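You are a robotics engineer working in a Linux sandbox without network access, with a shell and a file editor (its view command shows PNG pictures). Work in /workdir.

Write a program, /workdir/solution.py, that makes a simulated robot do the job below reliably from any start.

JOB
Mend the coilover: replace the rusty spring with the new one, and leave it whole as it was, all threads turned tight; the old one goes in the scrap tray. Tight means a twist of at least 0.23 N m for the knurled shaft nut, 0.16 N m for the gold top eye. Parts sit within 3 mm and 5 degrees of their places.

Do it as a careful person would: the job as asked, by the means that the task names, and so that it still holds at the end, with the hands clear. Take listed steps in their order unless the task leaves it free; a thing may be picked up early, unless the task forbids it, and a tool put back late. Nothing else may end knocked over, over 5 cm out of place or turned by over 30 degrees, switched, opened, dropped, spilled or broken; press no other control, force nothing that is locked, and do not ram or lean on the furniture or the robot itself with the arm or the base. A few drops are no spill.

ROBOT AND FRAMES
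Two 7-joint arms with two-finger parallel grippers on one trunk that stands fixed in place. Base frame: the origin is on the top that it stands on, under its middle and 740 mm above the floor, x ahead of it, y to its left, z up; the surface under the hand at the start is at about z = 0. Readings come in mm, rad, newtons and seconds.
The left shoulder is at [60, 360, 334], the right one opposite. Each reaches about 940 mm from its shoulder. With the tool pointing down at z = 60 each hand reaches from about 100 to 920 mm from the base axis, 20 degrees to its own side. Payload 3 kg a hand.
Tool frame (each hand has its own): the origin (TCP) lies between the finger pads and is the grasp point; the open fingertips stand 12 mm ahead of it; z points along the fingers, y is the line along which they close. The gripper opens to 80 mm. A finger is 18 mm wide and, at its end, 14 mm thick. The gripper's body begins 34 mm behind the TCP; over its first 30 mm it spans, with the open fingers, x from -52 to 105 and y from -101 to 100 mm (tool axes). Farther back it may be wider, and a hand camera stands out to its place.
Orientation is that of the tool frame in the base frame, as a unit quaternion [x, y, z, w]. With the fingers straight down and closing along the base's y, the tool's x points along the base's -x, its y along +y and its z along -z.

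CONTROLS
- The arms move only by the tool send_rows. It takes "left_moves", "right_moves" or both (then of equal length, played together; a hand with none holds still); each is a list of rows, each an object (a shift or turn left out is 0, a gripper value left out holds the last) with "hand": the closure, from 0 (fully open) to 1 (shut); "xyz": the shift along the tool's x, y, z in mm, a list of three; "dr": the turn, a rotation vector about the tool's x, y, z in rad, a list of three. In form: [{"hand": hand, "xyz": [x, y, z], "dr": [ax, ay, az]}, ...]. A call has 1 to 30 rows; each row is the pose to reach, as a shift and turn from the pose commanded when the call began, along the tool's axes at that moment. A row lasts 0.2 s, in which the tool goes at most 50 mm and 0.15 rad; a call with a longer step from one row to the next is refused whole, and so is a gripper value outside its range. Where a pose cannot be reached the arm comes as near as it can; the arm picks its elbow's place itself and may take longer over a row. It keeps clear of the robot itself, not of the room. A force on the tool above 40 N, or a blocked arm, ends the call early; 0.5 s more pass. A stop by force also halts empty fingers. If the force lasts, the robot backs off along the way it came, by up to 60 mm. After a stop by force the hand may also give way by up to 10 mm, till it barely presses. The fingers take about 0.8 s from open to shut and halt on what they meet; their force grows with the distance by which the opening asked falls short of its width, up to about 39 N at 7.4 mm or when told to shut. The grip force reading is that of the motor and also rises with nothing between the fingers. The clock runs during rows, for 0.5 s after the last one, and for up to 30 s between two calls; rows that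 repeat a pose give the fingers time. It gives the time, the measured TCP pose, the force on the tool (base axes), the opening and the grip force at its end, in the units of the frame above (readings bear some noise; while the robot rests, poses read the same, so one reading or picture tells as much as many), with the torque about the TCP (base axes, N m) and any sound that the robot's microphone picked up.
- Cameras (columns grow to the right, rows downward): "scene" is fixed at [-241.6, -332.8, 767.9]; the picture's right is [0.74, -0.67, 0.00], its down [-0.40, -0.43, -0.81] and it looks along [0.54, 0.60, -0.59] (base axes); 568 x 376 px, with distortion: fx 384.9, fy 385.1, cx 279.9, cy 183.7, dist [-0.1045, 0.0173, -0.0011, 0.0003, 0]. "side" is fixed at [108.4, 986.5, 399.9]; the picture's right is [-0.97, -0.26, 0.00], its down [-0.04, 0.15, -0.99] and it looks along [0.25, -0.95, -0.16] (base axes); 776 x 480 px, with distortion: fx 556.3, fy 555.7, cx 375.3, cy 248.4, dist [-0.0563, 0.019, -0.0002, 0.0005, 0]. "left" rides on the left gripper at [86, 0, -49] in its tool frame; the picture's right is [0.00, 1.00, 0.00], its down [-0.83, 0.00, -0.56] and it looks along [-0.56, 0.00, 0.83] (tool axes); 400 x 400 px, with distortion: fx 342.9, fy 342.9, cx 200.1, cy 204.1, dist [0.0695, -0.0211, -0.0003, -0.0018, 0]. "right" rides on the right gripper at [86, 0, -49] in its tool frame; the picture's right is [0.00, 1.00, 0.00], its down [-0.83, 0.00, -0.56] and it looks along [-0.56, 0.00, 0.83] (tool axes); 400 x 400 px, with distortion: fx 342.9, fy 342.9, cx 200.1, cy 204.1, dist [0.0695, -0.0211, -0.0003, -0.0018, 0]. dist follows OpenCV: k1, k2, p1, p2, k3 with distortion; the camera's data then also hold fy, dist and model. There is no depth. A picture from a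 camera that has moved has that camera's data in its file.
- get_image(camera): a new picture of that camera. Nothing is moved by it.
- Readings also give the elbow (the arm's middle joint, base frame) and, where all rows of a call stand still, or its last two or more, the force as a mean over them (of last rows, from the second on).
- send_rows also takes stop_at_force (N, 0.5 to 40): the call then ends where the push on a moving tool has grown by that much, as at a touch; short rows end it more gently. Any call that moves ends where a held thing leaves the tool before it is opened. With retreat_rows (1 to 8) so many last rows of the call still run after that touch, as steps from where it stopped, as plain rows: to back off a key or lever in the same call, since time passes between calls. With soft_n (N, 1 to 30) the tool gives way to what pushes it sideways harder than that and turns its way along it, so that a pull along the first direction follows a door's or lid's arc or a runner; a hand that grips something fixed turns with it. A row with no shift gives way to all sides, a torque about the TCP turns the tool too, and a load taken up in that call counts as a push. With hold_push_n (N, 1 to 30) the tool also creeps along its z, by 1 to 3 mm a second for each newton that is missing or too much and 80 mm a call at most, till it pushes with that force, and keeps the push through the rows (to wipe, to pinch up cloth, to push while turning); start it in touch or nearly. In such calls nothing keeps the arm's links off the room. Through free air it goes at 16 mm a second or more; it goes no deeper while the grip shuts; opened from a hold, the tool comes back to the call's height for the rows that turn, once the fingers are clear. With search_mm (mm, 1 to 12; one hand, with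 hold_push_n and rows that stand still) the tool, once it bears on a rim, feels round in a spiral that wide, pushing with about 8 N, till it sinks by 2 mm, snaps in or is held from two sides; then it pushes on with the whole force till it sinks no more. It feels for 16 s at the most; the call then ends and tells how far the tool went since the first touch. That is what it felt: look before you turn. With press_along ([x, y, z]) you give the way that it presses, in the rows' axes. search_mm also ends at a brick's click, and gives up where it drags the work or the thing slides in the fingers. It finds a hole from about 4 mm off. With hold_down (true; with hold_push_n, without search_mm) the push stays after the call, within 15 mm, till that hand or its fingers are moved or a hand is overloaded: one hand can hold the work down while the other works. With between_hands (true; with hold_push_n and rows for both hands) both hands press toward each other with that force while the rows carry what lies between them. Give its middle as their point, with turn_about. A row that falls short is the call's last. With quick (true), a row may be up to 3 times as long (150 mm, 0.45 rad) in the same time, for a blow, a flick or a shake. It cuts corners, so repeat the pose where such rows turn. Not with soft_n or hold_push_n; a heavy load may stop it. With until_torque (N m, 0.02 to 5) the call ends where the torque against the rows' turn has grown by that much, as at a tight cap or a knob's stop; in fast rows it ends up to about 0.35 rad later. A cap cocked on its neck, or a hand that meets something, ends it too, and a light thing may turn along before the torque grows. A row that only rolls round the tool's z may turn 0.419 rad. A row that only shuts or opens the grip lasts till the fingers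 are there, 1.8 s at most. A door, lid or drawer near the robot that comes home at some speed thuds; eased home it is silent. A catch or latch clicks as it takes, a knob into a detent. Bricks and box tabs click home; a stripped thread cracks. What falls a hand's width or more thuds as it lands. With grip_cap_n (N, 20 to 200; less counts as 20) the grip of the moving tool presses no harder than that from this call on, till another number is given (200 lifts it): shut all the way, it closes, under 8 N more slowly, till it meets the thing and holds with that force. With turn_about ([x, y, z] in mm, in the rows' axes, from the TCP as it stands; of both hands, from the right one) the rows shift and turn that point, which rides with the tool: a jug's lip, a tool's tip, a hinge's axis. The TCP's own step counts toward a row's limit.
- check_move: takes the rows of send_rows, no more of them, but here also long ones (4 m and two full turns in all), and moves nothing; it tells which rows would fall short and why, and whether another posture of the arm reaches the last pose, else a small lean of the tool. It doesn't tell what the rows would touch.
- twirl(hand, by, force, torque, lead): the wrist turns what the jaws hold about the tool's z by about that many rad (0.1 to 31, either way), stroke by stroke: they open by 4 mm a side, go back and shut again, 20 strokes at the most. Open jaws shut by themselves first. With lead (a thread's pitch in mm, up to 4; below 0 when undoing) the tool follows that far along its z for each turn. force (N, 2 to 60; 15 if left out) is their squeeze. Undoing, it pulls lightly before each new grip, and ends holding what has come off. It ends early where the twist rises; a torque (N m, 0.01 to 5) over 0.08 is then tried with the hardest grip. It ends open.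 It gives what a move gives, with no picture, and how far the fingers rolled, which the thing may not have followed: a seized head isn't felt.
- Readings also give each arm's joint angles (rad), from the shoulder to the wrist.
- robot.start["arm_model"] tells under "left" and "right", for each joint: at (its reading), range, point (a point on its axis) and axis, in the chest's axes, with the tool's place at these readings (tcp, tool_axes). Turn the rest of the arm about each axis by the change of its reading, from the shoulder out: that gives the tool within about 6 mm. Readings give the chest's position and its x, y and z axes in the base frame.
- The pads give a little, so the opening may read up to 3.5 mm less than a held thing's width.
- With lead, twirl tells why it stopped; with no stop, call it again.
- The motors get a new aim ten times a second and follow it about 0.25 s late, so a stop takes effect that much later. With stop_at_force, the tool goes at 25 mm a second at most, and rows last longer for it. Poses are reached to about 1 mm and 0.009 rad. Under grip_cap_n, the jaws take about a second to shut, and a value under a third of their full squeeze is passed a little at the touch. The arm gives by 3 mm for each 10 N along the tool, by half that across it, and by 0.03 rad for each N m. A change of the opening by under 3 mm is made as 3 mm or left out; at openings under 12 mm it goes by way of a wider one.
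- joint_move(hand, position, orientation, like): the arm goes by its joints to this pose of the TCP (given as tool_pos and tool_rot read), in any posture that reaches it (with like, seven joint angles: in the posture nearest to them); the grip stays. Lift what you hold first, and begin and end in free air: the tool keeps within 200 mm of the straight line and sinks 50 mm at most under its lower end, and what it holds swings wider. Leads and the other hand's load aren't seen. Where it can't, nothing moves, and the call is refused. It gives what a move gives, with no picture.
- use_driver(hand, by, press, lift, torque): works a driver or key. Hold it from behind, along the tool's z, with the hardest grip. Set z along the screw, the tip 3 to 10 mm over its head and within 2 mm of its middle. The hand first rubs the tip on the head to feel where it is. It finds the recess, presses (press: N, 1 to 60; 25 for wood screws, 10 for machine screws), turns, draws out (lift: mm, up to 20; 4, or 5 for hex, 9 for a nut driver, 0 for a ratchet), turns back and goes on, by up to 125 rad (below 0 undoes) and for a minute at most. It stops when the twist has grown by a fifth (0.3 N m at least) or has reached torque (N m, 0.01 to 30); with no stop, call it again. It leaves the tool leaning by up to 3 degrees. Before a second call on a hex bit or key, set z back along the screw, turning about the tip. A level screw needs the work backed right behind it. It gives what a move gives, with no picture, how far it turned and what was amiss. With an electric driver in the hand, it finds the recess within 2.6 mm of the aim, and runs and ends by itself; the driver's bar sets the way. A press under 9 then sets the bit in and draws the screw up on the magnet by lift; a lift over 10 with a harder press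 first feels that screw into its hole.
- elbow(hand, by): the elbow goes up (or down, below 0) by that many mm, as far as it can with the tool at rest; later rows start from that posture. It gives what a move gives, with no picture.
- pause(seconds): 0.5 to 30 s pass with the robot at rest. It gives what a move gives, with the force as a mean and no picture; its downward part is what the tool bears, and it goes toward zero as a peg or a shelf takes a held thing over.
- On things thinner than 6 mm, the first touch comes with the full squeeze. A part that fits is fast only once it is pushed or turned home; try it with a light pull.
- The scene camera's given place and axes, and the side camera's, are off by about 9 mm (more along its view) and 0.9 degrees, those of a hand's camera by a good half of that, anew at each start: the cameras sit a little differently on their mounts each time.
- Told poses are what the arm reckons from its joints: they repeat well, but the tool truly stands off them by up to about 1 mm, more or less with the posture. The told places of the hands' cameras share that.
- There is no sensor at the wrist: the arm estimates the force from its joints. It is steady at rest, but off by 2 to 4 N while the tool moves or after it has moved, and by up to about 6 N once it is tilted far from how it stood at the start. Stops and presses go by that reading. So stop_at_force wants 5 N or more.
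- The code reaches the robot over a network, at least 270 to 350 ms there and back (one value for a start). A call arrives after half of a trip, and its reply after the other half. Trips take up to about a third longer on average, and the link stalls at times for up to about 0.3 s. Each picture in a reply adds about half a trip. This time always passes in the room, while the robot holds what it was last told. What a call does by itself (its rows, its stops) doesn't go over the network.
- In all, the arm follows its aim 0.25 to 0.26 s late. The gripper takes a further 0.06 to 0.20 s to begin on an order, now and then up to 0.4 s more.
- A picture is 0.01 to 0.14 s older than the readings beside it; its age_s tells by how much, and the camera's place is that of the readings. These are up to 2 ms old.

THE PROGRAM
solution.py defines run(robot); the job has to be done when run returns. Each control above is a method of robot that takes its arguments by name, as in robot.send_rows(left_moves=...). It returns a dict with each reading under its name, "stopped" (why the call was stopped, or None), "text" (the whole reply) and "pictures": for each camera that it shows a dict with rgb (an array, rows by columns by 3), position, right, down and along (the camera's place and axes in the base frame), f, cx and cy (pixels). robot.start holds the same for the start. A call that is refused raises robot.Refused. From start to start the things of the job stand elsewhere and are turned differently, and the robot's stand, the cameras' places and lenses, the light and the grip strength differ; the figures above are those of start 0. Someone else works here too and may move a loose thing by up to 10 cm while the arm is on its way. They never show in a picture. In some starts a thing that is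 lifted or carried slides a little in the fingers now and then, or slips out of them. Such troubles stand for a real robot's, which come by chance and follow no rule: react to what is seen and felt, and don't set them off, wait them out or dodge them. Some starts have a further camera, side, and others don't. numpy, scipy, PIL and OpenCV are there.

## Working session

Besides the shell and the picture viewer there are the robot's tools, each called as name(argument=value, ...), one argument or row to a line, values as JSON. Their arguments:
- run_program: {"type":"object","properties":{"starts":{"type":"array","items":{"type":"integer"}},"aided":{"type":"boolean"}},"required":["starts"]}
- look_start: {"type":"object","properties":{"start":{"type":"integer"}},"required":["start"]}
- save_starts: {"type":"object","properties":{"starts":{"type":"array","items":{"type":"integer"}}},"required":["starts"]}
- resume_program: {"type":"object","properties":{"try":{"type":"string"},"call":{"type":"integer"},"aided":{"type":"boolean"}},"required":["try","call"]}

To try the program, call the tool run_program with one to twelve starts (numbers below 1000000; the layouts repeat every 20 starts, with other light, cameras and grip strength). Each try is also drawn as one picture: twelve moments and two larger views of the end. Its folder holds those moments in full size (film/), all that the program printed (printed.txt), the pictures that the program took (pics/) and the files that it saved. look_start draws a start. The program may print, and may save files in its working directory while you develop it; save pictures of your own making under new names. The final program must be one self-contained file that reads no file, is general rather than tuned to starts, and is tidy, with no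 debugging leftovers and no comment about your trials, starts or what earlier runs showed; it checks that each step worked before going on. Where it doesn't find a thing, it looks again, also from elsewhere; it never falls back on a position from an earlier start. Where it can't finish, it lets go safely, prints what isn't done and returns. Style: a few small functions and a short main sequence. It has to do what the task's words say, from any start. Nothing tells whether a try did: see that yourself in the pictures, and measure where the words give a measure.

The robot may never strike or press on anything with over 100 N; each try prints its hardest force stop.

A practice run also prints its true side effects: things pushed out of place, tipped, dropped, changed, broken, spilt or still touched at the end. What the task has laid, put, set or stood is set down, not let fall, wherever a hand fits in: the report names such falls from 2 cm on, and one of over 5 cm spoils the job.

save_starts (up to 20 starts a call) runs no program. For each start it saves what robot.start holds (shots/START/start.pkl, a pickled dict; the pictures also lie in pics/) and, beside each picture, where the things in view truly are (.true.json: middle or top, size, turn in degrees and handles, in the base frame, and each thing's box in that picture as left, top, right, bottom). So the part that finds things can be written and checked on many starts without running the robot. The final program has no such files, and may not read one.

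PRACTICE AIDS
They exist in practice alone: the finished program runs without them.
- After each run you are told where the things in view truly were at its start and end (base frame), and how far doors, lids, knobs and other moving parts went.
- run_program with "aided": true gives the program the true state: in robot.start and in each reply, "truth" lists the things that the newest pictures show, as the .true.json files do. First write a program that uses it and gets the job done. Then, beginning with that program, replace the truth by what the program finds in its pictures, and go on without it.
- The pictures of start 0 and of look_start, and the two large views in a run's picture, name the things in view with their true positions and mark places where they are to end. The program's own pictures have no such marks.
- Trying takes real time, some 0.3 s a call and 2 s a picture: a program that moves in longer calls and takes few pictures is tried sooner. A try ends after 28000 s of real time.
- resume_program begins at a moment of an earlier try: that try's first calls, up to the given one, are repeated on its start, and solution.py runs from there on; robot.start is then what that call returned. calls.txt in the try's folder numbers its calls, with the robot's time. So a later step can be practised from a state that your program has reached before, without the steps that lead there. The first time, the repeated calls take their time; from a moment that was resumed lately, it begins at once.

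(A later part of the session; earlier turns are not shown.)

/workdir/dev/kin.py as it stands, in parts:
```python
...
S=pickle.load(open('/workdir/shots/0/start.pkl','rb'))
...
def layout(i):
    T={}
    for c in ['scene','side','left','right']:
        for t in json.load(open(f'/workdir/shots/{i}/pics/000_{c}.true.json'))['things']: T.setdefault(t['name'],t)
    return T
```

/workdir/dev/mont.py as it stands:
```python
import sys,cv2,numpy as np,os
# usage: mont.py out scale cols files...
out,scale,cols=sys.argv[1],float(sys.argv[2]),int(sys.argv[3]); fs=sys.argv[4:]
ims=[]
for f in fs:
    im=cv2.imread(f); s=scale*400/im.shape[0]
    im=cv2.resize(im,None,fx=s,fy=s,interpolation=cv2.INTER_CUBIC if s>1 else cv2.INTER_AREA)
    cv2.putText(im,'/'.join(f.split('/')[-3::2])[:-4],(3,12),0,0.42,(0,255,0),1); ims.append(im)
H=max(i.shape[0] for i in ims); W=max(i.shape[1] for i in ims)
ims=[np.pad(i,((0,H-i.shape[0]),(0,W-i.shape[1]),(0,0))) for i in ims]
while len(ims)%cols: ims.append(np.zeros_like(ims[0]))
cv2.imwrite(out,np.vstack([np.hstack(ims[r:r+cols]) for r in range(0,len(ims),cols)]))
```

```bash
cd /workdir
grep -h "left the tool" runs/*/log.txt runs/*/printed.txt 2>/dev/null | cut -c1-220; grep -l "left the tool" runs/*/*.txt
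cd dev && python3 -c "
from kin import *
for i in range(20):
    T=layout(i); s=pickle.load(open(f'/workdir/shots/{i}/start.pkl','rb'))
    g=lambda n:(T[n].get('centre') or T[n].get('top'),T[n]['yaw']) if n in T else None
    print(i,g('gold top eye'),g('new spring'),g('scrap'),g('leaflet'),s['chest position'])
print(S['arm_model']['right']); print(S['arm_model']['left']['range']); print([k for k in S]); print({k:v for k,v in S['pictures']['right'].items() if k!='rgb'})
print(layout(0)['leaflet']); print(layout(0)['gold top eye'])
"
```

```text
 down 114.3 z 32.5 w 0.0 (array([-62.6,  78.3, -18.5]), 1) stopped in row 7 (right hand): the held thing left the tool; the comma 
 up 49.5 p [327.8 254.2 133.3] w 0.0 (array([  -2.8,   -2.2, -120.3]), 0) stopped in row 4 (right hand): the held thing left the tool; the comma []
runs/009_start5/printed.txt
runs/011_start5/log.txt
0 ([318.0, 170.0, 223.0], -90.0) ([198.0, 177.0, 13.0], 117.0) ([322.0, -40.0, 4.0], -92.0) None [-0.0, -0.0, 334.0]
1 ([268.0, 70.0, 223.0], -90.0) ([133.0, 41.0, 13.0], -10.0) ([289.0, -202.0, 4.0], -112.0) None [-0.1, 0.0, 334.0]
2 ([368.0, -30.0, 223.0], -90.0) ([406.0, 276.0, 13.0], 46.0) ([388.0, -234.0, 4.0], -95.0) ([624.0, 108.0, 133.0], -85.0) [0.1, -0.1, 333.9]
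3 ([268.0, 170.0, 223.0], -90.0) ([220.0, 307.0, 13.0], 61.0) ([457.0, -21.0, 4.0], -118.0) ([546.0, 388.0, 133.0], -95.0) [-0.0, -0.0, 334.1]
4 ([368.0, 70.0, 223.0], -90.0) ([360.0, 290.0, 13.0], -143.0) ([469.0, -258.0, 4.0], -65.0) ([575.0, 350.0, 133.0], -103.0) [0.2, -0.1, 334.0]
5 ([368.0, 120.0, 223.0], -90.0) ([329.0, 255.0, 13.0], -34.0) ([438.0, -118.0, 4.0], -54.0) ([546.0, 400.0, 133.0], -90.0) [0.2, 0.0, 334.2]
6 ([318.0, 170.0, 223.0], -90.0) ([293.0, 332.0, 13.0], -109.0) ([271.0, -96.0, 4.0], -82.0) None [0.0, 0.2, 333.9]
7 ([368.0, 220.0, 223.0], -90.0) ([320.0, 423.0, 13.0], 24.0) ([429.0, -76.0, 4.0], -118.0) ([574.0, 277.0, 133.0], -76.0) [0.0, 0.0, 334.0]
8 ([318.0, 120.0, 223.0], -90.0) ([284.0, 224.0, 13.0], 17.0) ([514.0, -128.0, 4.0], -92.0) ([507.0, 319.0, 133.0], -98.0) [-0.1, 0.1, 334.0]
9 ([318.0, 70.0, 223.0], -90.0) ([228.0, 49.0, 13.0], -161.0) ([349.0, -222.0, 4.0], -51.0) None [-0.1, 0.0, 333.9]
10 ([268.0, 120.0, 223.0], -90.0) ([161.0, 217.0, 13.0], -167.0) ([251.0, -237.0, 4.0], -104.0) ([537.0, 322.0, 133.0], -86.0) [-0.0, -0.1, 333.9]
11 ([368.0, 120.0, 223.0], -90.0) ([282.0, 338.0, 13.0], -160.0) ([363.0, -121.0, 4.0], -114.0) ([554.0, 213.0, 133.0], -81.0) [0.2, 0.1, 334.0]
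12 ([318.0, 20.0, 223.0], -90.0) ([246.0, 149.0, 13.0], 56.0) ([283.0, -164.0, 4.0], -90.0) ([546.0, 268.0, 133.0], -92.0) [-0.2, 0.0, 333.8]
13 ([368.0, 20.0, 223.0], -90.0) ([343.0, 136.0, 13.0], -154.0) ([393.0, -186.0, 4.0], -90.0) ([581.0, 182.0, 133.0], -88.0) [-0.0, 0.2, 334.0]
14 ([268.0, 20.0, 223.0], -90.0) ([195.0, 153.0, 13.0], 146.0) ([443.0, -282.0, 4.0], -106.0) ([492.0, 84.0, 133.0], -78.0) [0.1, -0.0, 334.0]
15 ([318.0, 70.0, 223.0], -90.0) ([211.0, 135.0, 13.0], -122.0) ([407.0, -167.0, 4.0], -123.0) ([601.0, 277.0, 133.0], -97.0) [0.1, 0.0, 334.1]
16 ([218.0, 70.0, 223.0], -90.0) ([69.0, 170.0, 13.0], 131.0) ([261.0, -142.0, 4.0], -67.0) ([504.0, 257.0, 133.0], -96.0) [-0.1, 0.0, 334.2]
17 ([368.0, 70.0, 223.0], -90.0) ([330.0, 176.0, 13.0], -46.0) ([449.0, -212.0, 4.0], -72.0) ([533.0, 245.0, 133.0], -83.0) [0.0, 0.0, 334.1]
18 ([368.0, 70.0, 223.0], -90.0) ([410.0, 192.0, 13.0], 36.0) ([485.0, -212.0, 4.0], -107.0) None [0.1, 0.0, 334.0]
19 ([268.0, 70.0, 223.0], -90.0) ([260.0, 193.0, 13.0], -89.0) ([213.0, -181.0, 4.0], -69.0) ([527.0, 361.0, 133.0], -102.0) [0.0, 0.0, 334.0]
{'at': [0.50999, 0.0644, 0.08639, 1.67377, -0.00576, 1.40359, 0.59725], 'range': [[-2.86234, 2.86234], [-1.72788, 1.72788], [-2.86234, 2.86234], [0.10472, 3.03687], [-2.86234, 2.86234], [-0.57596, 3.12414], [-3.64774, 2.07694]], 'point': [[60.0, -360.0, 0.0], [60.0, -360.0, 0.0], [77.7, -350.1, 315.4], [145.8, -303.8, 310.1], [470.6, -83.6, 327.6], [470.6, -83.6, 327.6], [543.4, -34.1, 220.6]], 'axis': [[0.0, 0.0, 1.0], [-0.4881, 0.8728, 0.0], [0.0561, 0.0314, 0.9979], [-0.5615, 0.8275, 0.0056], [0.8154, 0.5545, -0.1663], [-0.5623, 0.8269, -0.0002], [0.0003, 0.0, -1.0]], 'slides': [False, False, False, False, False, False, False], 'tcp': [543.4, -34.1, 120.6], 'tool_axes': [[-1.0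, 0.0, -0.0003], [0.0, 1.0, 0.0], [0.0003, 0.0, -1.0]]}
[[-2.86234, 2.86234], [-1.72788, 1.72788], [-2.86234, 2.86234], [0.10472, 3.03687], [-2.86234, 2.86234], [-0.57596, 3.12414], [-3.64774, 2.07694]]
['stopped', 'text', 'clock', 'left_tool_pos', 'left_tool_rot', 'left_wrist_force', 'left_moment', 'left_width', 'left_gripper_force', 'left_joint angles', 'left_elbow', 'right_tool_pos', 'right_tool_rot', 'right_wrist_force', 'right_moment', 'right_width', 'right_gripper_force', 'right_joint angles', 'right_elbow', 'chest position', 'chest axes', 'pictures', 'arm_model']
{'position': array([457.5, -35.6, 503. ]), 'right': array([0., 1., 0.]), 'down': array([ 0.83, -0.  ,  0.56]), 'along': array([ 0.56,  0.  , -0.83]), 'f': 342.9, 'cx': 200.1, 'cy': 204.1, 'fy': 342.9, 'dist': array([ 0.07, -0.02, -0.  , -0.  ,  0.  ]), 'model': 'radial', 'age_s': 0.071}Traceback (most recent call last):
  File "<string>", line 8, in <module>
    print(layout(0)['leaflet']); print(layout(0)['gold top eye'])
          ~~~~~~~~~^^^^^^^^^^^
KeyError: 'leaflet'
```

```bash
cd /workdir && df -h . | tail -1 && mkdir -p src && cat > src/a_parts.py <<'E'
"""Mends the coilover.

The right arm takes the parts off one by one, parks them, swaps the spring and builds up again.
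Discs, nut and eye are held from above. Springs and coupler sit too deep on the shaft for that: they
are held from the side and wait on the upright main spring (the "tower"), where the hand fits.
Lengths are in mm and in the base frame; yaw, tilt and heading are in degrees.
"""
from collections import namedtuple

import cv2
import numpy as np
from scipy.optimize import least_squares
from scipy.spatial.transform import Rotation

# level: height of the part's foot on the damper; hold, side_hold: height of the TCP over that foot.
Part = namedtuple('Part', 'name colour radius bore height level hold side_hold pitch turns')
EYE = Part('gold top eye', 'gold', 15, 0, 40, 203, 27.5, None, 1.25, 4)
NUT = Part('knurled shaft nut', 'grey', 15, 5, 10, 192, 13.5, None, 1.5, 6)
PERCH = Part('black top perch', 'black', 26, 5.4, 12, 180, 14, None, 0, 0)
WASHER = Part('bronze thrust washer', 'brown', 21, 5.4, 8, 172, 14, None, 0, 0)
SEAT = Part('white spring seat', 'white', 27, 5.4, 12, 160, 18, None, 0, 0)
MAIN = Part('yellow main spring', 'gold', 28, 21, 80, 84, 72, 70, 0, 0)
COUPLER = Part('red spring coupler', 'red', 28, 15.5, 16, 72, 17, 13, 0, 0)
RUSTY = Part('rusty spring', 'brown', 25.5, 19.5, 26, 50, 20, 26, 0, 0)
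NEW = Part('new spring', 'blue', 25.5, 19.5, 26, 50, 20, 26, 0, 0)
ON_TOWER = {MAIN: (None, 0), COUPLER: (MAIN, 76), RUSTY: (COUPLER, 88), NEW: (COUPLER, 88)}

SHAFT_TOP = 208
TRAVEL_HEIGHT = 275
UP = np.array([0., 0., 1.])
SIDE_POSTURE = [0.9, 0.3, 0.0, 2.4, 2.4, 1.15, 0.3]
SIDE_SHORT = np.array([0., -4., 0.])


class Retry(Exception):
    """A step went wrong in a way that a new look and another go may mend."""


class GiveUp(Exception):
    """The job cannot be finished."""


def frame(yaw, tilt=0):
    """Tool axes with the camera on the yaw side and the fingers tilted from the vertical that way."""
    return Rotation.from_euler('ZY', [yaw, -tilt], degrees=True).as_matrix() @ np.diag([1., -1., -1.])


def towards(heading):
    return np.array([np.cos(np.radians(heading)), np.sin(np.radians(heading)), 0.])


def apart(a, b):
    return np.hypot(a[0] - b[0], a[1] - b[1])


TOP, SIDE = frame(270), frame(90, 72)
E
cat > src/c_arm.py <<'E'


class Arm:
    """One arm: its readings, its moves and a model of its joints."""

    def __init__(self, robot, side):
        self.robot, self.side, self.reply = robot, side, robot.start
        self.model = {key: np.array(value) for key, value in robot.start['arm_model'][side].items()}
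        self.chest = np.array(robot.start['chest position'])
        self.shoulder = self.model['point'][0] + self.chest
        self.camera_error = np.zeros(6)

    def read(self, name):
        return np.array(self.reply[f'{self.side}_{name}'], float)

    pos = property(lambda self: self.read('tool_pos'))
    rot = property(lambda self: Rotation.from_quat(self.read('tool_rot')).as_matrix())
    width = property(lambda self: float(self.read('width')))

    def send(self, rows, **options):
        """Plays the rows; tells whether they were stopped early."""
        self.reply = self.robot.send_rows(**{f'{self.side}_moves': rows}, **options)
        if 'left the tool' in (self.reply['stopped'] or ''):
            raise Retry('it slipped out of the fingers')
        return bool(self.reply['stopped'])

    def move(self, pos, rot=None, step=35, touch=None):
        """Goes straight to a pose; with touch (N), tells whether something stopped it on the way."""
        shift = self.rot.T @ (pos - self.pos)
        turn = np.zeros(3) if rot is None else Rotation.from_matrix(self.rot.T @ rot).as_rotvec()
        low, high = self.model['range'][6]
        if abs(turn[2]) > 1.2 and not low < self.read('joint angles')[6] + turn[2] < high:
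            turn *= 1 - 2 * np.pi / np.linalg.norm(turn)
        count = int(max(np.linalg.norm(shift) / step, np.linalg.norm(turn) / 0.13)) + 1
        rows = [dict(xyz=list(shift * k / count), dr=list(turn * k / count)) for k in range(1, min(count, 30) + 1)]
        stopped = self.send(rows, **({'stop_at_force': touch} if touch else {}))
        if count > 30 and not stopped:
            return self.move(pos, rot, step, touch)
        if not (touch and stopped) and np.linalg.norm(pos - self.pos) > 6:
            raise Retry(f'the {self.side} arm fell short')
        return stopped

    def rise(self, height):
        if self.pos[2] < height - 2:
            self.move(np.r_[self.pos[:2], height])

    def travel(self, pos, rot, height=TRAVEL_HEIGHT):
        """Goes up, across and down."""
        self.rise(height)
        self.move(np.r_[pos[:2], max(height, pos[2])], rot)
        if pos[2] < height:
            self.move(pos, rot)

    def swing(self, pos, rot):
        """Brings the empty hand to a pose by way of a fresh posture high above it."""
        above = np.r_[pos[:2], max(pos[2], 370)]
        joints = self.solve(above, rot)
        if joints is None:
            raise Retry(f'the {self.side} arm cannot get there')
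        self.rise(370)
        self.reply = self.robot.joint_move(hand=self.side, position=list(above), like=list(joints),
                                           orientation=list(Rotation.from_matrix(rot).as_quat()))
        self.move(pos, rot)

    def roll(self, angle, pitch=0, **options):
        """Turns about the tool's z, following a thread of that pitch."""
        steps = np.linspace(0, angle, int(abs(angle) / 0.35) + 2)[1:]
        return self.send([dict(dr=[0, 0, a], xyz=[0, 0, a * pitch / (2 * np.pi)]) for a in steps], **options)

    def open(self, width=80):
        self.send([dict(hand=max(0, 1 - width / 80))])

    def close(self):
        self.send([dict(hand=1)])

    def skeleton(self, joints):
        """Tool position and axes, and a point on each joint's axis with its direction."""
        axes = self.model['axis'] / np.linalg.norm(self.model['axis'], axis=1, keepdims=True)
        turns = Rotation.from_rotvec(axes * (joints - self.model['at'])[:, None]).as_matrix()
        rot, shift, points, directions = np.eye(3), self.chest, [], []
        for point, axis, turn in zip(self.model['point'], axes, turns):
            points.append(rot @ point + shift)
            directions.append(rot @ axis)
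            rot, shift = rot @ turn, shift + rot @ (point - turn @ point)
        return rot @ self.model['tcp'] + shift, rot @ self.model['tool_axes'].T, np.array(points), np.array(directions)

    def solve(self, pos, rot):
        """Joint angles for a pose, elbow up and off the joints' limits, or None."""
        bearing = np.arctan2(*(pos - self.shoulder)[1::-1])
        last = (bearing - np.arctan2(-rot[0, 1], rot[1, 1]) + np.pi / 4 + np.pi) % (2 * np.pi) - np.pi - np.pi / 4
        joints = np.array(SIDE_POSTURE if np.allclose(rot, SIDE) else [bearing, 0.3, 0, 2.1, 0, 0.75, last])
        for _ in range(40):
            tcp, axes, points, directions = self.skeleton(joints)
            error = np.r_[(pos - tcp) / 300, Rotation.from_matrix(rot @ axes.T).as_rotvec()]
            if np.linalg.norm(error) < 0.003:
                return joints
            jacobian = np.vstack([np.cross(directions, tcp - points).T / 300, directions.T])
            change = jacobian.T @ np.linalg.solve(jacobian @ jacobian.T + 1e-3 * np.eye(6), error)
            joints = np.clip(joints + change * min(1, 0.4 / abs(change).max()), *(self.model['range'] + [0.08, -0.08]).T)
        return None

    def balls(self, pos, rot, opening=80, joints=None):
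        """Balls (x, y, z, radius) that fill the hand and, given the joint angles, the forearm."""
        fingers = [(0, side * (opening / 2 + out), z, radius) for side in (-1, 1)
                   for out, z, radius in ((7, 3, 9), (12, -12, 10), (20, -26, 12))]
        body = [(x, y, z, 20) for x in (-32, 12) for y in range(-81, 82, 27) for z in (-54, -80)]
        balls = np.array(fingers + body + [(55, 0, -58, 22), (83, 0, -58, 22), (0, 0, -130, 48), (0, 0, -190, 52)], float)
        balls[:, :3] = balls[:, :3] @ rot.T + pos
        if joints is None:
            return balls
        points = self.skeleton(joints)[2]
        return np.vstack([balls, np.c_[np.linspace(points[5], points[3], 6), np.full(6, 72)]])
E
cat > src/d_bench.py <<'E'


def clearance(balls, posts):
    """Least gap between balls (x, y, z, radius) and upright posts (x, y, radius, height)."""
    balls, posts = np.asarray(balls, float)[:, None], np.asarray(posts, float)
    beside = np.hypot(balls[..., 0] - posts[:, 0], balls[..., 1] - posts[:, 1]) - posts[:, 2]
    return (np.maximum(beside, balls[..., 2] - posts[:, 3]) - balls[..., 3]).min()


def opening_for(part):
    return min(80, 2 * part.radius + 20)


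class Bench:
    """What stands where on the table, and where there is room."""

    def __init__(self, axis, tray, leaflet):
        self.axis, self.tray, self.leaflet = axis, tray, leaflet
        self.tower = None
        self.poses = {part: Pose(axis + part.level * UP, 270 if part is EYE else 0, False)
                      for part in (EYE, NUT, PERCH, WASHER, SEAT, MAIN, COUPLER, RUSTY)}

    def on_damper(self, pose):
        return apart(pose.foot, self.axis) < 10 and pose.foot[2] > 40

    def posts(self, without=None):
        """Everything in the way, as upright posts."""
        x, y, _ = self.axis
        posts = [(0, 0, 60, 900), (60, 360, 115, 330), (60, -360, 115, 330), (x, y, 28, 243)]
        posts += [(x + dx, y + dy, 22, 12) for dx in (-22, 22) for dy in (-32, 0, 32)]
        posts += [(x, y - dy, 16, 45) for dy in (40, 60, 80)]
        for u in np.linspace(-66, 66, 12):
            for v in np.linspace(-51, 51, 10):
                rim = abs(u) > 65 or abs(v) > 50
                spot = self.tray.foot + u * towards(self.tray.heading) + v * towards(self.tray.heading + 90)
                posts.append((*spot[:2], 6, 28 if rim else 2))
        for u in np.linspace(-210, 210, 22):
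            for v in (10, 30, 50, 70, 90, 120, 160):
                spot = self.leaflet.foot + u * towards(self.leaflet.heading + 90) + v * towards(self.leaflet.heading)
                posts.append((*spot[:2], 14, min(265, 2 * v + 10)))
        for part, pose in self.poses.items():
            if part is not without and not self.on_damper(pose):
                reach = np.hypot(part.radius, part.height / 2) if pose.lying else part.radius
                posts.append((*pose.foot[:2], reach, pose.foot[2] + (2 * part.radius if pose.lying else part.height)))
        return np.array(posts)

    def room(self, arm, pos, rot, opening, posts, wanted):
        """Whether the arm reaches the pose, and comes down to it with that much clearance."""
        if clearance(arm.balls(pos, rot, opening), posts) < wanted or arm.solve(np.r_[pos[:2], 370], rot) is None:
            return False
        joints = arm.solve(pos, rot)
        return joints is not None and clearance(arm.balls(pos, rot, opening, joints), posts) >= wanted

    def spots(self, posts, radius):
        """Bare spots of the table in front of the robot, the nearest to the damper first."""
        grid = [np.array([x, y, 0.]) for x in range(140, 580, 20) for y in range(-380, 320, 20)]
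        grid.sort(key=lambda spot: apart(spot, self.axis))
        return (spot for spot in grid if clearance([(*spot[:2], -radius, radius)], posts + [0, 0, 0, 900]) > 0)

    def side_balls(self, arm, *stations):
        poses = [station + SIDE_SHORT + offset for station in stations for offset in (70 * UP, [0, -50, 130])]
        return np.vstack([arm.balls(pos, SIDE, 80, arm.solve(pos, SIDE)) for pos in poses])

    def plan_tower(self, arm):
        """Picks the tower's spot: open from the side and from above, and out of the way of the damper."""
        posts, passing = self.posts(), self.side_balls(arm, self.axis)
        for wanted in (25, 15, 6):
            for spot in self.spots(posts, 60):
                if (apart(spot, self.poses[NEW].foot) > 150 and apart(spot, self.tray.foot) > 135
                        and clearance(passing, [(*spot[:2], 28, 115)]) > wanted
                        and self.room(arm, spot + 70 * UP, SIDE, 80, posts, wanted)
                        and self.room(arm, spot + [0, -50, 140], SIDE, 80, posts, wanted)
                        and self.room(arm, spot + 72 * UP, TOP, 80, posts, wanted)):
                    self.tower = spot
                    return
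        raise GiveUp('there is no room to stand the main spring')

    def free_spot(self, part, grips):
        """A spot where the part can wait, open to each of the grips (arm, tool axes)."""
        posts = np.vstack([self.posts(without=part), (*self.tower[:2], 28, 115)])
        passing = self.side_balls(grips[-1][0], self.axis, self.tower)
        for wanted in (30, 18, 6):
            for spot in self.spots(posts, part.radius + wanted + 20):
                if (clearance(passing, [(*spot[:2], part.radius, part.height)]) > min(wanted, 15)
                        and all(self.room(arm, spot + part.hold * UP, rot, opening_for(part), posts, wanted)
                                for arm, rot in grips)):
                    return spot
        raise GiveUp(f'there is no room for the {part.name}')

    def grip_for(self, arms, part, pos, frames):
        """The first arm and tool axes that leave good room to take the part, else the tightest fit."""
        posts = self.posts(without=part)
        for wanted in (20, 8, 0, -8):
            for arm in arms:
                for rot in frames:
                    if self.room(arm, pos, rot, opening_for(part), posts, wanted):
                        return arm, rot
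        raise GiveUp(f'the {part.name} is out of reach')
E
sed -i "s/^SHAFT_TOP = 208/# foot: the point on its support under the thing's middle; heading: where its top points when lying,\n# else where the eye's ring or the tray's length runs, or where the leaflet leans to.\nPose = namedtuple('Pose', 'foot heading lying')\n\nSHAFT_TOP = 208/" src/a_parts.py
cat > dev/t_plan.py <<'E'
import sys, pickle, time, json
exec(open('/workdir/src/a_parts.py').read() + open('/workdir/src/c_arm.py').read() + open('/workdir/src/d_bench.py').read())
np.set_printoptions(precision=0, suppress=True)
class Rb: pass
def layout(i):
    T={}
    for c in ['scene','side','left','right']:
        try:
            for t in json.load(open(f'/workdir/shots/{i}/pics/000_{c}.true.json'))['things']: T.setdefault(t['name'],t)
        except FileNotFoundError: pass
    return T
def bench(i):
    T = layout(i); r = Rb(); r.start = pickle.load(open(f'/workdir/shots/{i}/start.pkl', 'rb'))
    ax = np.r_[T['gold top eye']['centre'][:2], 0]
    lf = T.get('leaflet', dict(centre=[ax[0] + 270, ax[1] + 100], yaw=-90)); h = lf['yaw'] + 90
    b = Bench(ax, Pose(np.r_[T['scrap']['top'][:2], 0], T['scrap']['yaw'], False), Pose(np.r_[lf['centre'][:2], 0] - 96 * towards(h), h, False))
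    b.poses[NEW] = Pose(np.r_[T['new spring']['centre'][:2], 0], 0, False)
    return b, Arm(r, 'right'), Arm(r, 'left')
YAWS = [frame(270 + s * d) for d in range(0, 181, 15) for s in (1, -1)]
if __name__ == '__main__':
  for i in range(20):
    t = time.time(); b, R, L = bench(i)
    try:
        b.plan_tower(R); out = []
        for p in (EYE, NUT, PERCH, WASHER, SEAT):
            s = b.free_spot(p, [(R, TOP)]); b.poses[p] = Pose(s, 0, False); out.append((s - b.axis)[:2])
        b.poses[MAIN] = Pose(b.tower, 0, False); b.poses[COUPLER] = Pose(b.tower + 76 * UP, 0, False)
        g = []
        for p, pos in ((RUSTY, b.tray.foot + 24 * UP), (NEW, b.poses[NEW].foot + 20 * UP)):
            a, rot = b.grip_for([R, L], p, pos, YAWS); g.append((a.side, round(np.degrees(np.arctan2(rot[1, 0], rot[0, 0])) % 360), round(clearance(a.balls(pos, rot, 71, a.solve(pos, rot)), b.posts(p)))))
        print(i, b.axis[:2], 'tower', b.tower[:2], *out, g, '%.1fs' % (time.time() - t))
    except GiveUp as e: print(i, e)
E
python3 dev/t_plan.py; python3 -c "
import json
for t in json.load(open('shots/2/pics/000_scene.true.json'))['things']:
    if t['name'] in('leaflet','scrap','scrap tray'): print(t)"
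```

```text
/dev/vda        252G  1.6G   80G   2% /
0 [318. 170.] tower [520. -40.] [  42. -350.] [ 202. -330.] [  82. -450.] [ 202. -430.] [ 162. -530.] [('right', 330, 9), ('right', 300, 9)] 0.4s
1 [268.  70.] tower [ 480. -160.] [ 152. -370.] [ 292. -430.] [ 292. -330.] [-88.  70.] [ -48. -130.] [('left', 285, -2), ('right', 255, -8)] 1.4s
2 [368. -30.] tower [200.  80.] [-48. 210.] [-168.  -10.] [ 192. -350.] [ 172. -170.] [  12. -350.] [('right', 315, 5), ('right', 285, 21)] 1.0s
3 the new spring is out of reach
4 [368.  70.] tower [200.  80.] [152. -70.] [-148. -110.] [ -48. -190.] [ 192. -170.] [-88.  90.] [('right', 240, 8), ('left', 270, 15)] 0.5s
5 [368. 120.] tower [200. 120.] [152. -80.] [-148. -120.] [  32. -420.] [ 192. -400.] [ 132. -480.] [('right', 255, 6), ('left', 270, 15)] 1.1s
6 the new spring is out of reach
7 [368. 220.] tower [200. 120.] [ -68. -240.] [  12. -480.] [ 132. -480.] [  52. -560.] [ 172. -580.] [('right', 300, 10), ('left', 300, 11)] 1.6s
8 [318. 120.] tower [ 400. -220.] [   2. -180.] [  82. -460.] [ 202. -440.] [-138.  -80.] [-138. -180.] [('right', 330, 9), ('left', 330, 15)] 1.1s
9 [318.  70.] tower [ 560. -140.] [ 162. -370.] [-98.  90.] [ -38. -170.] [-138. -110.] [  82. -110.] [('right', 255, 7), ('right', 330, 8)] 1.0s
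10 the rusty spring is out of reach
11 [368. 120.] tower [200. 120.] [-148. -140.] [ 192. -280.] [ 152. -380.] [  32. -420.] [ 112. -480.] [('right', 300, 7), ('right', 225, 24)] 0.3s
12 the rusty spring is out of reach
13 [368.  20.] tower [ 540. -240.] [-128.   80.] [-148.  -80.] [-28. 280.] [  32. -360.] [ 152. -380.] [('right', 330, 9), ('left', 240, 22)] 0.5s
14 there is no room for the black top perch
15 [318.  70.] tower [ 560. -200.] [ 162. -110.] [  82. -410.] [ 222. -390.] [-138.  -70.] [ -38. -170.] [('right', 300, 8), ('right', 285, 23)] 0.9s
16 the new spring is out of reach
17 [368.  70.] tower [200.  80.] [-68. 210.] [-148. -110.] [  32. -450.] [ 152. -450.] [ -28. -170.] [('right', 225, 8), ('left', 255, 15)] 0.7s
18 [368.  70.] tower [200.  80.] [-88. 150.] [-148. -110.] [ -68. -190.] [  32. -450.] [ 152. -450.] [('right', 315, 9), ('left', 210, 30)] 0.4s
19 the rusty spring is out of reach
{'name': 'scrap', 'top': [388.0, -234.0, 4.0], 'size': [134.0, 104.0], 'yaw': -95.0}
{'name': 'leaflet', 'centre': [624.0, 108.0, 133.0], 'size': [420.0, 193.0, 265.0], 'yaw': -85.0, 'tilt': 0, 'foot_top_z': [0.0, 265.0], 'box': [293, 102, 411, 247]}
```

```bash
cd /workdir && cat > dev/aid0.py <<'E'

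import json, os, sys
np.set_printoptions(precision=1, suppress=True, linewidth=200)
sys.stdout = open('log.txt', 'w', buffering=1)
TRUTH = {}
def shoot(arm, tag):
    r = arm.robot.get_image(camera=arm.side)
    T = {t['name']: t for t in r.get('truth', [])}; TRUTH.update(T)
    import pickle
    pic = dict(r['pictures'][arm.side]); pic['rgb'] = cv2.imencode('.png', pic['rgb'])[1]
    with open('looks.pkl', 'ab') as f: pickle.dump(dict(tag=tag, pic=pic, truth=T, pos=arm.pos, rot=arm.rot, side=arm.side, width=arm.width), f)
    return r['pictures'][arm.side]
E
cat > dev/e20.py <<'E'
def run(robot):
    R, L = Arm(robot, 'right'), Arm(robot, 'left')
    L.move(np.array([330., 680, 500]))
    R.reply = L.reply
    for k, (x, y) in enumerate([(470, -230), (470, 30), (470, 290), (260, 290), (260, 30), (260, -200)]):
        pos = np.array([x, y, 420.])
        try:
            R.swing(pos, frame(180, 25)) if k == 0 else R.move(pos, frame(180, 25))
        except Retry as e: print(e, R.pos)
        shoot(R, 'survey'); print(R.reply['clock'], R.pos, R.read('joint angles'))
    print(robot.check_move(right_moves=[dict(xyz=[0, 0, 100]), dict(xyz=[0, 900, 100])]))
    ax = np.r_[TRUTH['gold top eye']['centre'][:2], 0]
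    R.swing(ax + 300 * UP, TOP)
    for yaw, off, z in ((180, (0, 0), 270), (180, (50, 30), 330), (270, (0, 0), 270), (270, (-30, -35), 290), (360, (0, 0), 270), (360, (50, -30), 330), (430, (0, 0), 270), (430, (-30, 35), 290)):
        rot = frame(yaw)
        R.move(ax + z * UP - rot @ np.r_[off, 0], rot); shoot(R, 'calib')
    print(R.reply['clock'], R.reply['right_gripper_force'])
    R.close(); print('grip', R.reply['right_gripper_force'])
E
cat src/a_parts.py src/c_arm.py src/d_bench.py dev/aid0.py dev/e20.py > solution.py
```

```text
(no output)
```

run_program(
  starts=[103,110,114,116],
  aided=true,
)

```text
start 103: the program crashed; ended at 49 s after 32 calls; force stops 0; side effects: none; picture: runs/019_start103/film.png
truly, at the start (base frame, mm): new spring middle [220.0, 307.0, 13.0], turned 61.0 degrees; red spring coupler middle [268.0, 170.0, 80.0], turned -90.0 degrees; yellow main spring middle [268.0, 170.0, 124.0], turned -90.0 degrees; white spring seat middle [268.0, 170.0, 166.0], turned -90.0 degrees; bronze thrust washer middle [268.0, 170.0, 176.0], turned -90.0 degrees; black top perch middle [268.0, 170.0, 186.0], turned -90.0 degrees; knurled shaft nut middle [268.0, 170.0, 197.0], turned -90.0 degrees; gold top eye middle [268.0, 170.0, 223.0], turned -90.0 degrees; rusty spring middle [268.0, 170.0, 63.0], turned -90.0 degrees; scrap top [457.0, -21.0, 4.0], turned -118.0 degrees; leaflet middle [546.0, 388.0, 133.0], turned -95.0 degrees
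truly, at the end (base frame, mm): new spring middle [220.0, 307.0, 13.0], turned 61.0 degrees; red spring coupler middle [268.0, 170.0, 80.0], turned -90.0 degrees; yellow main spring middle [268.0, 170.0, 124.0], turned -90.0 degrees; white spring seat middle [268.0, 170.0, 166.0], turned -90.0 degrees; bronze thrust washer middle [268.0, 170.0, 176.0], turned -90.0 degrees; black top perch middle [268.0, 170.0, 186.0], turned -90.0 degrees; knurled shaft nut middle [268.0, 170.0, 197.0], turned -90.0 degrees; gold top eye middle [268.0, 170.0, 223.0], turned -90.0 degrees; rusty spring middle [268.0, 170.0, 63.0], turned -90.0 degrees; scrap top [457.0, -21.0, 4.0], turned -118.0 degrees; leaflet middle [546.0, 388.0, 133.0], turned -95.0 degrees; scrap tray middle [457.0, -21.0, 14.0], turned -118.0 degrees
Traceback (most recent call last):
  File "solution.py", line 298, in run
    R.move(ax + z * UP - rot @ np.r_[off, 0], rot); shoot(R, 'calib')
    ~~~~~~^^^^^^^^^^^^^^^^^^^^^^^^^^^^^^^^^^^^^^^^
  File "solution.py", line 100, in move
    raise Retry(f'the {self.side} arm fell short')
<run_path>.Retry: the right arm fell short

start 110: the program ran to its end; ended at 49 s after 34 calls; force stops 0; side effects: none; picture: runs/019_start110/film.png
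truly, at the start (base frame, mm): new spring middle [161.0, 217.0, 13.0], turned -167.0 degrees; red spring coupler middle [268.0, 120.0, 80.0], turned -90.0 degrees; yellow main spring middle [268.0, 120.0, 124.0], turned -90.0 degrees; white spring seat middle [268.0, 120.0, 166.0], turned -90.0 degrees; black top perch middle [268.0, 120.0, 186.0], turned -90.0 degrees; knurled shaft nut middle [268.0, 120.0, 197.0], turned -90.0 degrees; gold top eye middle [268.0, 120.0, 223.0], turned -90.0 degrees; rusty spring middle [268.0, 120.0, 63.0], turned -90.0 degrees; scrap top [251.0, -237.0, 4.0], turned -104.0 degrees; leaflet middle [537.0, 322.0, 133.0], turned -86.0 degrees
truly, at the end (base frame, mm): new spring middle [161.0, 217.0, 13.0], turned -167.0 degrees; red spring coupler middle [268.0, 120.0, 80.0], turned -90.0 degrees; yellow main spring middle [268.0, 120.0, 124.0], turned -90.0 degrees; white spring seat middle [268.0, 120.0, 166.0], turned -90.0 degrees; black top perch middle [268.0, 120.0, 186.0], turned -90.0 degrees; knurled shaft nut middle [268.0, 120.0, 197.0], turned -90.0 degrees; gold top eye middle [268.0, 120.0, 223.0], turned -90.0 degrees; rusty spring middle [268.0, 120.0, 63.0], turned -90.0 degrees; scrap top [251.0, -237.0, 4.0], turned -104.0 degrees; leaflet middle [537.0, 322.0, 133.0], turned -86.0 degrees

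start 114: the program ran to its end; ended at 50 s after 34 calls; force stops 0; side effects: none; picture: runs/019_start114/film.png
truly, at the start (base frame, mm): new spring middle [195.0, 153.0, 13.0], turned 146.0 degrees; red spring coupler middle [268.0, 20.0, 80.0], turned -90.0 degrees; yellow main spring middle [268.0, 20.0, 124.0], turned -90.0 degrees; white spring seat middle [268.0, 20.0, 166.0], turned -90.0 degrees; bronze thrust washer middle [268.0, 20.0, 176.0], turned -90.0 degrees; black top perch middle [268.0, 20.0, 186.0], turned -90.0 degrees; knurled shaft nut middle [268.0, 20.0, 197.0], turned -90.0 degrees; gold top eye middle [268.0, 20.0, 223.0], turned -90.0 degrees; rusty spring middle [268.0, 20.0, 63.0], turned -90.0 degrees; scrap top [443.0, -282.0, 4.0], turned -106.0 degrees; leaflet middle [492.0, 84.0, 133.0], turned -78.0 degrees
truly, at the end (base frame, mm): new spring middle [195.0, 153.0, 13.0], turned 146.0 degrees; red spring coupler middle [268.0, 20.0, 80.0], turned -90.0 degrees; yellow main spring middle [268.0, 20.0, 124.0], turned -90.0 degrees; white spring seat middle [268.0, 20.0, 166.0], turned -90.0 degrees; bronze thrust washer middle [268.0, 20.0, 176.0], turned -90.0 degrees; black top perch middle [268.0, 20.0, 186.0], turned -90.0 degrees; knurled shaft nut middle [268.0, 20.0, 197.0], turned -90.0 degrees; gold top eye middle [268.0, 20.0, 223.0], turned -90.0 degrees; rusty spring middle [268.0, 20.0, 63.0], turned -90.0 degrees; scrap top [443.0, -282.0, 4.0], turned -106.0 degrees; leaflet middle [492.0, 84.0, 133.0], turned -78.0 degrees

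start 116: the program ran to its end; ended at 50 s after 34 calls; force stops 0; side effects: none; picture: runs/019_start116/film.png
truly, at the start (base frame, mm): new spring middle [69.0, 170.0, 13.0], turned 131.0 degrees; red spring coupler middle [218.0, 70.0, 80.0], turned -90.0 degrees; yellow main spring middle [218.0, 70.0, 124.0], turned -90.0 degrees; white spring seat middle [218.0, 70.0, 166.0], turned -90.0 degrees; bronze thrust washer middle [218.0, 70.0, 176.0], turned -90.0 degrees; black top perch middle [218.0, 70.0, 186.0], turned -90.0 degrees; knurled shaft nut middle [218.0, 70.0, 197.0], turned -90.0 degrees; gold top eye middle [218.0, 70.0, 223.0], turned -90.0 degrees; rusty spring middle [218.0, 70.0, 63.0], turned -90.0 degrees; scrap top [261.0, -142.0, 4.0], turned -67.0 degrees
truly, at the end (base frame, mm): new spring middle [69.0, 170.0, 13.0], turned 131.0 degrees; red spring coupler middle [218.0, 70.0, 80.0], turned -90.0 degrees; yellow main spring middle [218.0, 70.0, 124.0], turned -90.0 degrees; white spring seat middle [218.0, 70.0, 166.0], turned -90.0 degrees; bronze thrust washer middle [218.0, 70.0, 176.0], turned -90.0 degrees; black top perch middle [218.0, 70.0, 186.0], turned -90.0 degrees; knurled shaft nut middle [218.0, 70.0, 197.0], turned -90.0 degrees; gold top eye middle [218.0, 70.0, 223.0], turned -90.0 degrees; rusty spring middle [218.0, 70.0, 63.0], turned -90.0 degrees; scrap top [261.0, -142.0, 4.0], turned -67.0 degrees; scrap tray middle [261.0, -142.0, 14.0], turned -67.0 degrees; leaflet middle [504.0, 257.0, 133.0], turned -96.0 degrees
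```

```bash
cd /workdir
cat runs/019_start103/log.txt | cut -c1-900; tail -1 runs/019_start1{10,14,16}/log.txt; python3 dev/mont.py m.png 0.75 6 $(ls runs/019_start116/pics/*right.png | head -6) $(ls runs/019_start114/pics/*right.png | head -6) $(ls runs/019_start103/pics/*right.png | head -6)
```

```text
6.3 [ 469.4 -231.   419. ] [ 0.3 -0.1 -0.   2.   0.1  1.7  0.2]
9.9 [470.3  30.4 422. ] [0.5 0.2 0.2 1.5 0.2 1.7 0.7]
the right arm fell short [469.6 188.5 419.9]
12.5 [469.6 188.5 419.9] [0.7 0.9 0.3 0.5 0.2 2.1 1. ]
15.3 [260.4 289.9 419.9] [0.9 0.6 0.5 1.1 0.2 1.7 1.3]
18.9 [259.7  30.4 419.1] [ 0.6 -0.2  0.3  2.1  0.4  1.6  0.8]
21.6 [ 259.5 -200.1  419.1] [ 0.4 -0.7  0.   2.5  0.2  1.8  0.5]
{'stopped': None, 'text': 'right hand would fall short: row 2 (row 2: the arm is stretched; short by 319.0 mm and 0.0 rad; no clear posture reaches the last pose from here)', 'right hand would fall short': 'row 2 (row 2: the arm is stretched; short by 319.0 mm and 0.0 rad; no clear posture reaches the last pose from here)', 'truth': [{'name': 'new spring', 'centre': [220.0, 307.0, 13.0], 'size': [52.0, 50.0, 27.0], 'yaw': 61.0, 'tilt': 0, 'foot_top_z': [0.0, 26.0]}, {'name': 'red spring coupler', 'centre': [268.0, 170.0, 80.0], 'size': [56.0, 56.0, 16.0], 'yaw': -90.0, 'tilt': 0, 'foot_top_z': [72.0, 88.0]}, {'name': 'yellow main spring', 'centre': [268.0, 170.0, 124.0], 'size': [56.0, 56.0, 82.0], 'yaw': -90.0, 'tilt': 0, 'foot_top_z': [83.0, 165.0]}, {'name': 'white spring seat', 'centre': [268.0, 170.0, 166.0], 'size': [54.0, 54.0, 12.0], 'yaw': -90.0, 'tilt': 0, 'foot_top_z': [160.0,tail: option used in invalid context -- 1
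```

View /workdir/m.png

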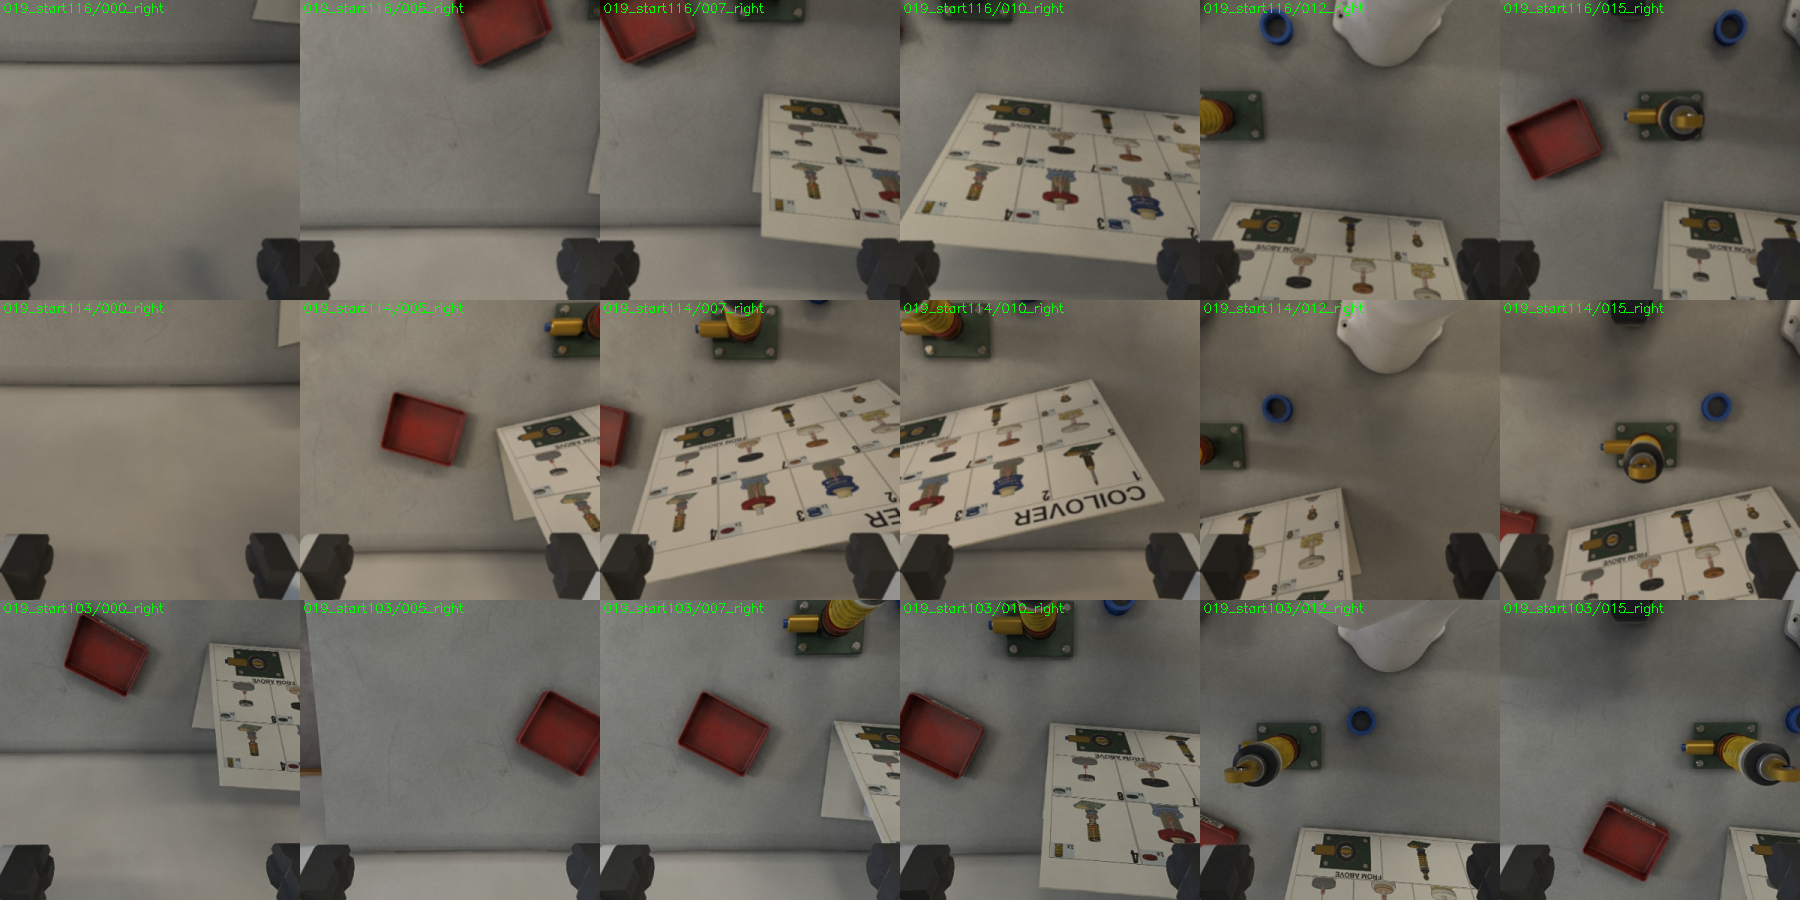

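```bash
cd /workdir && cat > src/b_view.py <<'E'


class View:
    """A hand camera's picture, with the error of its mount (shift, turn, in its own axes) taken out."""

    def __init__(self, picture, error):
        self.picture = picture
        axes = np.column_stack([picture['right'], picture['down'], picture['along']])
        self.origin = picture['position'] + axes @ error[:3]
        self.axes = axes @ Rotation.from_rotvec(error[3:]).as_matrix()
        rgb = cv2.GaussianBlur(picture['rgb'].astype(np.float32), (0, 0), 0.8)
        self.rgb = rgb / np.median(rgb[:300].reshape(-1, 3), axis=0)

    def project(self, points):
        local = (points - self.origin) @ self.axes
        x, y = (local[..., k] / np.maximum(local[..., 2], 1) for k in (0, 1))
        k1, k2, p1, p2, _ = self.picture.get('dist', np.zeros(5))
        rr = np.minimum(x * x + y * y, 1.5)
        gain = 1 + k1 * rr + k2 * rr * rr
        x, y = x * gain + 2 * p1 * x * y + p2 * (rr + 2 * x * x), y * gain + p1 * (rr + 2 * y * y) + 2 * p2 * x * y
        focal = self.picture['f'], self.picture.get('fy', self.picture['f'])
        return np.stack([x, y], -1) * focal + (self.picture['cx'], self.picture['cy'])

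    def sample(self, points, image=None):
        """The colours at a 2-D array of points; NaN outside the picture."""
        return cv2.remap(self.rgb if image is None else image, self.project(points).astype(np.float32), None,
                         cv2.INTER_LINEAR, borderValue=(np.nan,) * 3)
E
cat > dev/vis.py <<'E'
import pickle, glob, sys, time
def src(*names): return ''.join(open(f'/workdir/src/{n}.py').read() for n in names)
def looks(folder, tag=None):
    import cv2
    out = []
    with open(folder + '/looks.pkl', 'rb') as f:
        while True:
            try: d = pickle.load(f)
            except EOFError: return out
            if tag is None or d['tag'].startswith(tag):
                d['pic']['rgb'] = cv2.imdecode(d['pic']['rgb'], 1); out.append(d)
E
cat > dev/t_ortho.py <<'E'
from vis import *
exec(src('a_parts', 'b_view'))
ims = []
for run in sys.argv[1:]:
    X, Y = np.meshgrid(np.arange(850, -120, -1.6), np.arange(620, -620, -1.6), indexing='ij'); P = np.dstack([X, Y, 0 * X])
    best = np.zeros(P.shape, np.float32); d = np.full(X.shape, 1e9)
    for l in looks(run, 'survey'):
        v = View(l['pic'], np.zeros(6)); im = v.sample(P); px = v.project(P)
        dist = np.hypot(X - v.origin[0], Y - v.origin[1]); ok = np.isfinite(im[..., 0]) & (dist < d) & (px[..., 1] < 310)
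        best[ok] = im[ok]; d[ok] = dist[ok]
    im = np.clip(best * 120, 0, 255).astype(np.uint8)[..., ::-1].copy()
    for x in range(-100, 851, 100): r = int((850 - x) / 1.6); cv2.line(im, (0, r), (2000, r), (0, 255, 0), 1); cv2.putText(im, str(x), (0, r - 2), 0, 0.4, (0, 255, 255))
    for y in range(-600, 601, 100): c = int((620 - y) / 1.6); cv2.line(im, (c, 0), (c, 2000), (0, 255, 0), 1); cv2.putText(im, str(y), (c, 12), 0, 0.4, (0, 255, 255))
    ims.append(im)
cv2.imwrite('/workdir/m.png', np.hstack(ims))
E
python3 dev/t_ortho.py runs/019_start116 runs/019_start110; for s in 110 114 116; do tail -n1 runs/019_start$s/log.txt; done; python3 -c "
import json;print(json.load(open('runs/019_start116/pics/005_right.json')))"
```

```text
grip 31.3
grip 27.6
grip 27.7
{'position': [412.6, -230.3, 500.5], 'right': [0.0001, 1.0, -0.007], 'down': [0.9879, 0.0009, 0.155], 'along': [0.155, -0.0069, -0.9879], 'f': 342.9, 'cx': 200.1, 'cy': 204.1, 'fy': 342.9, 'dist': [0.0695, -0.0211, -0.0003, -0.0018, 0], 'model': 'radial', 'age_s': 0.031}
```

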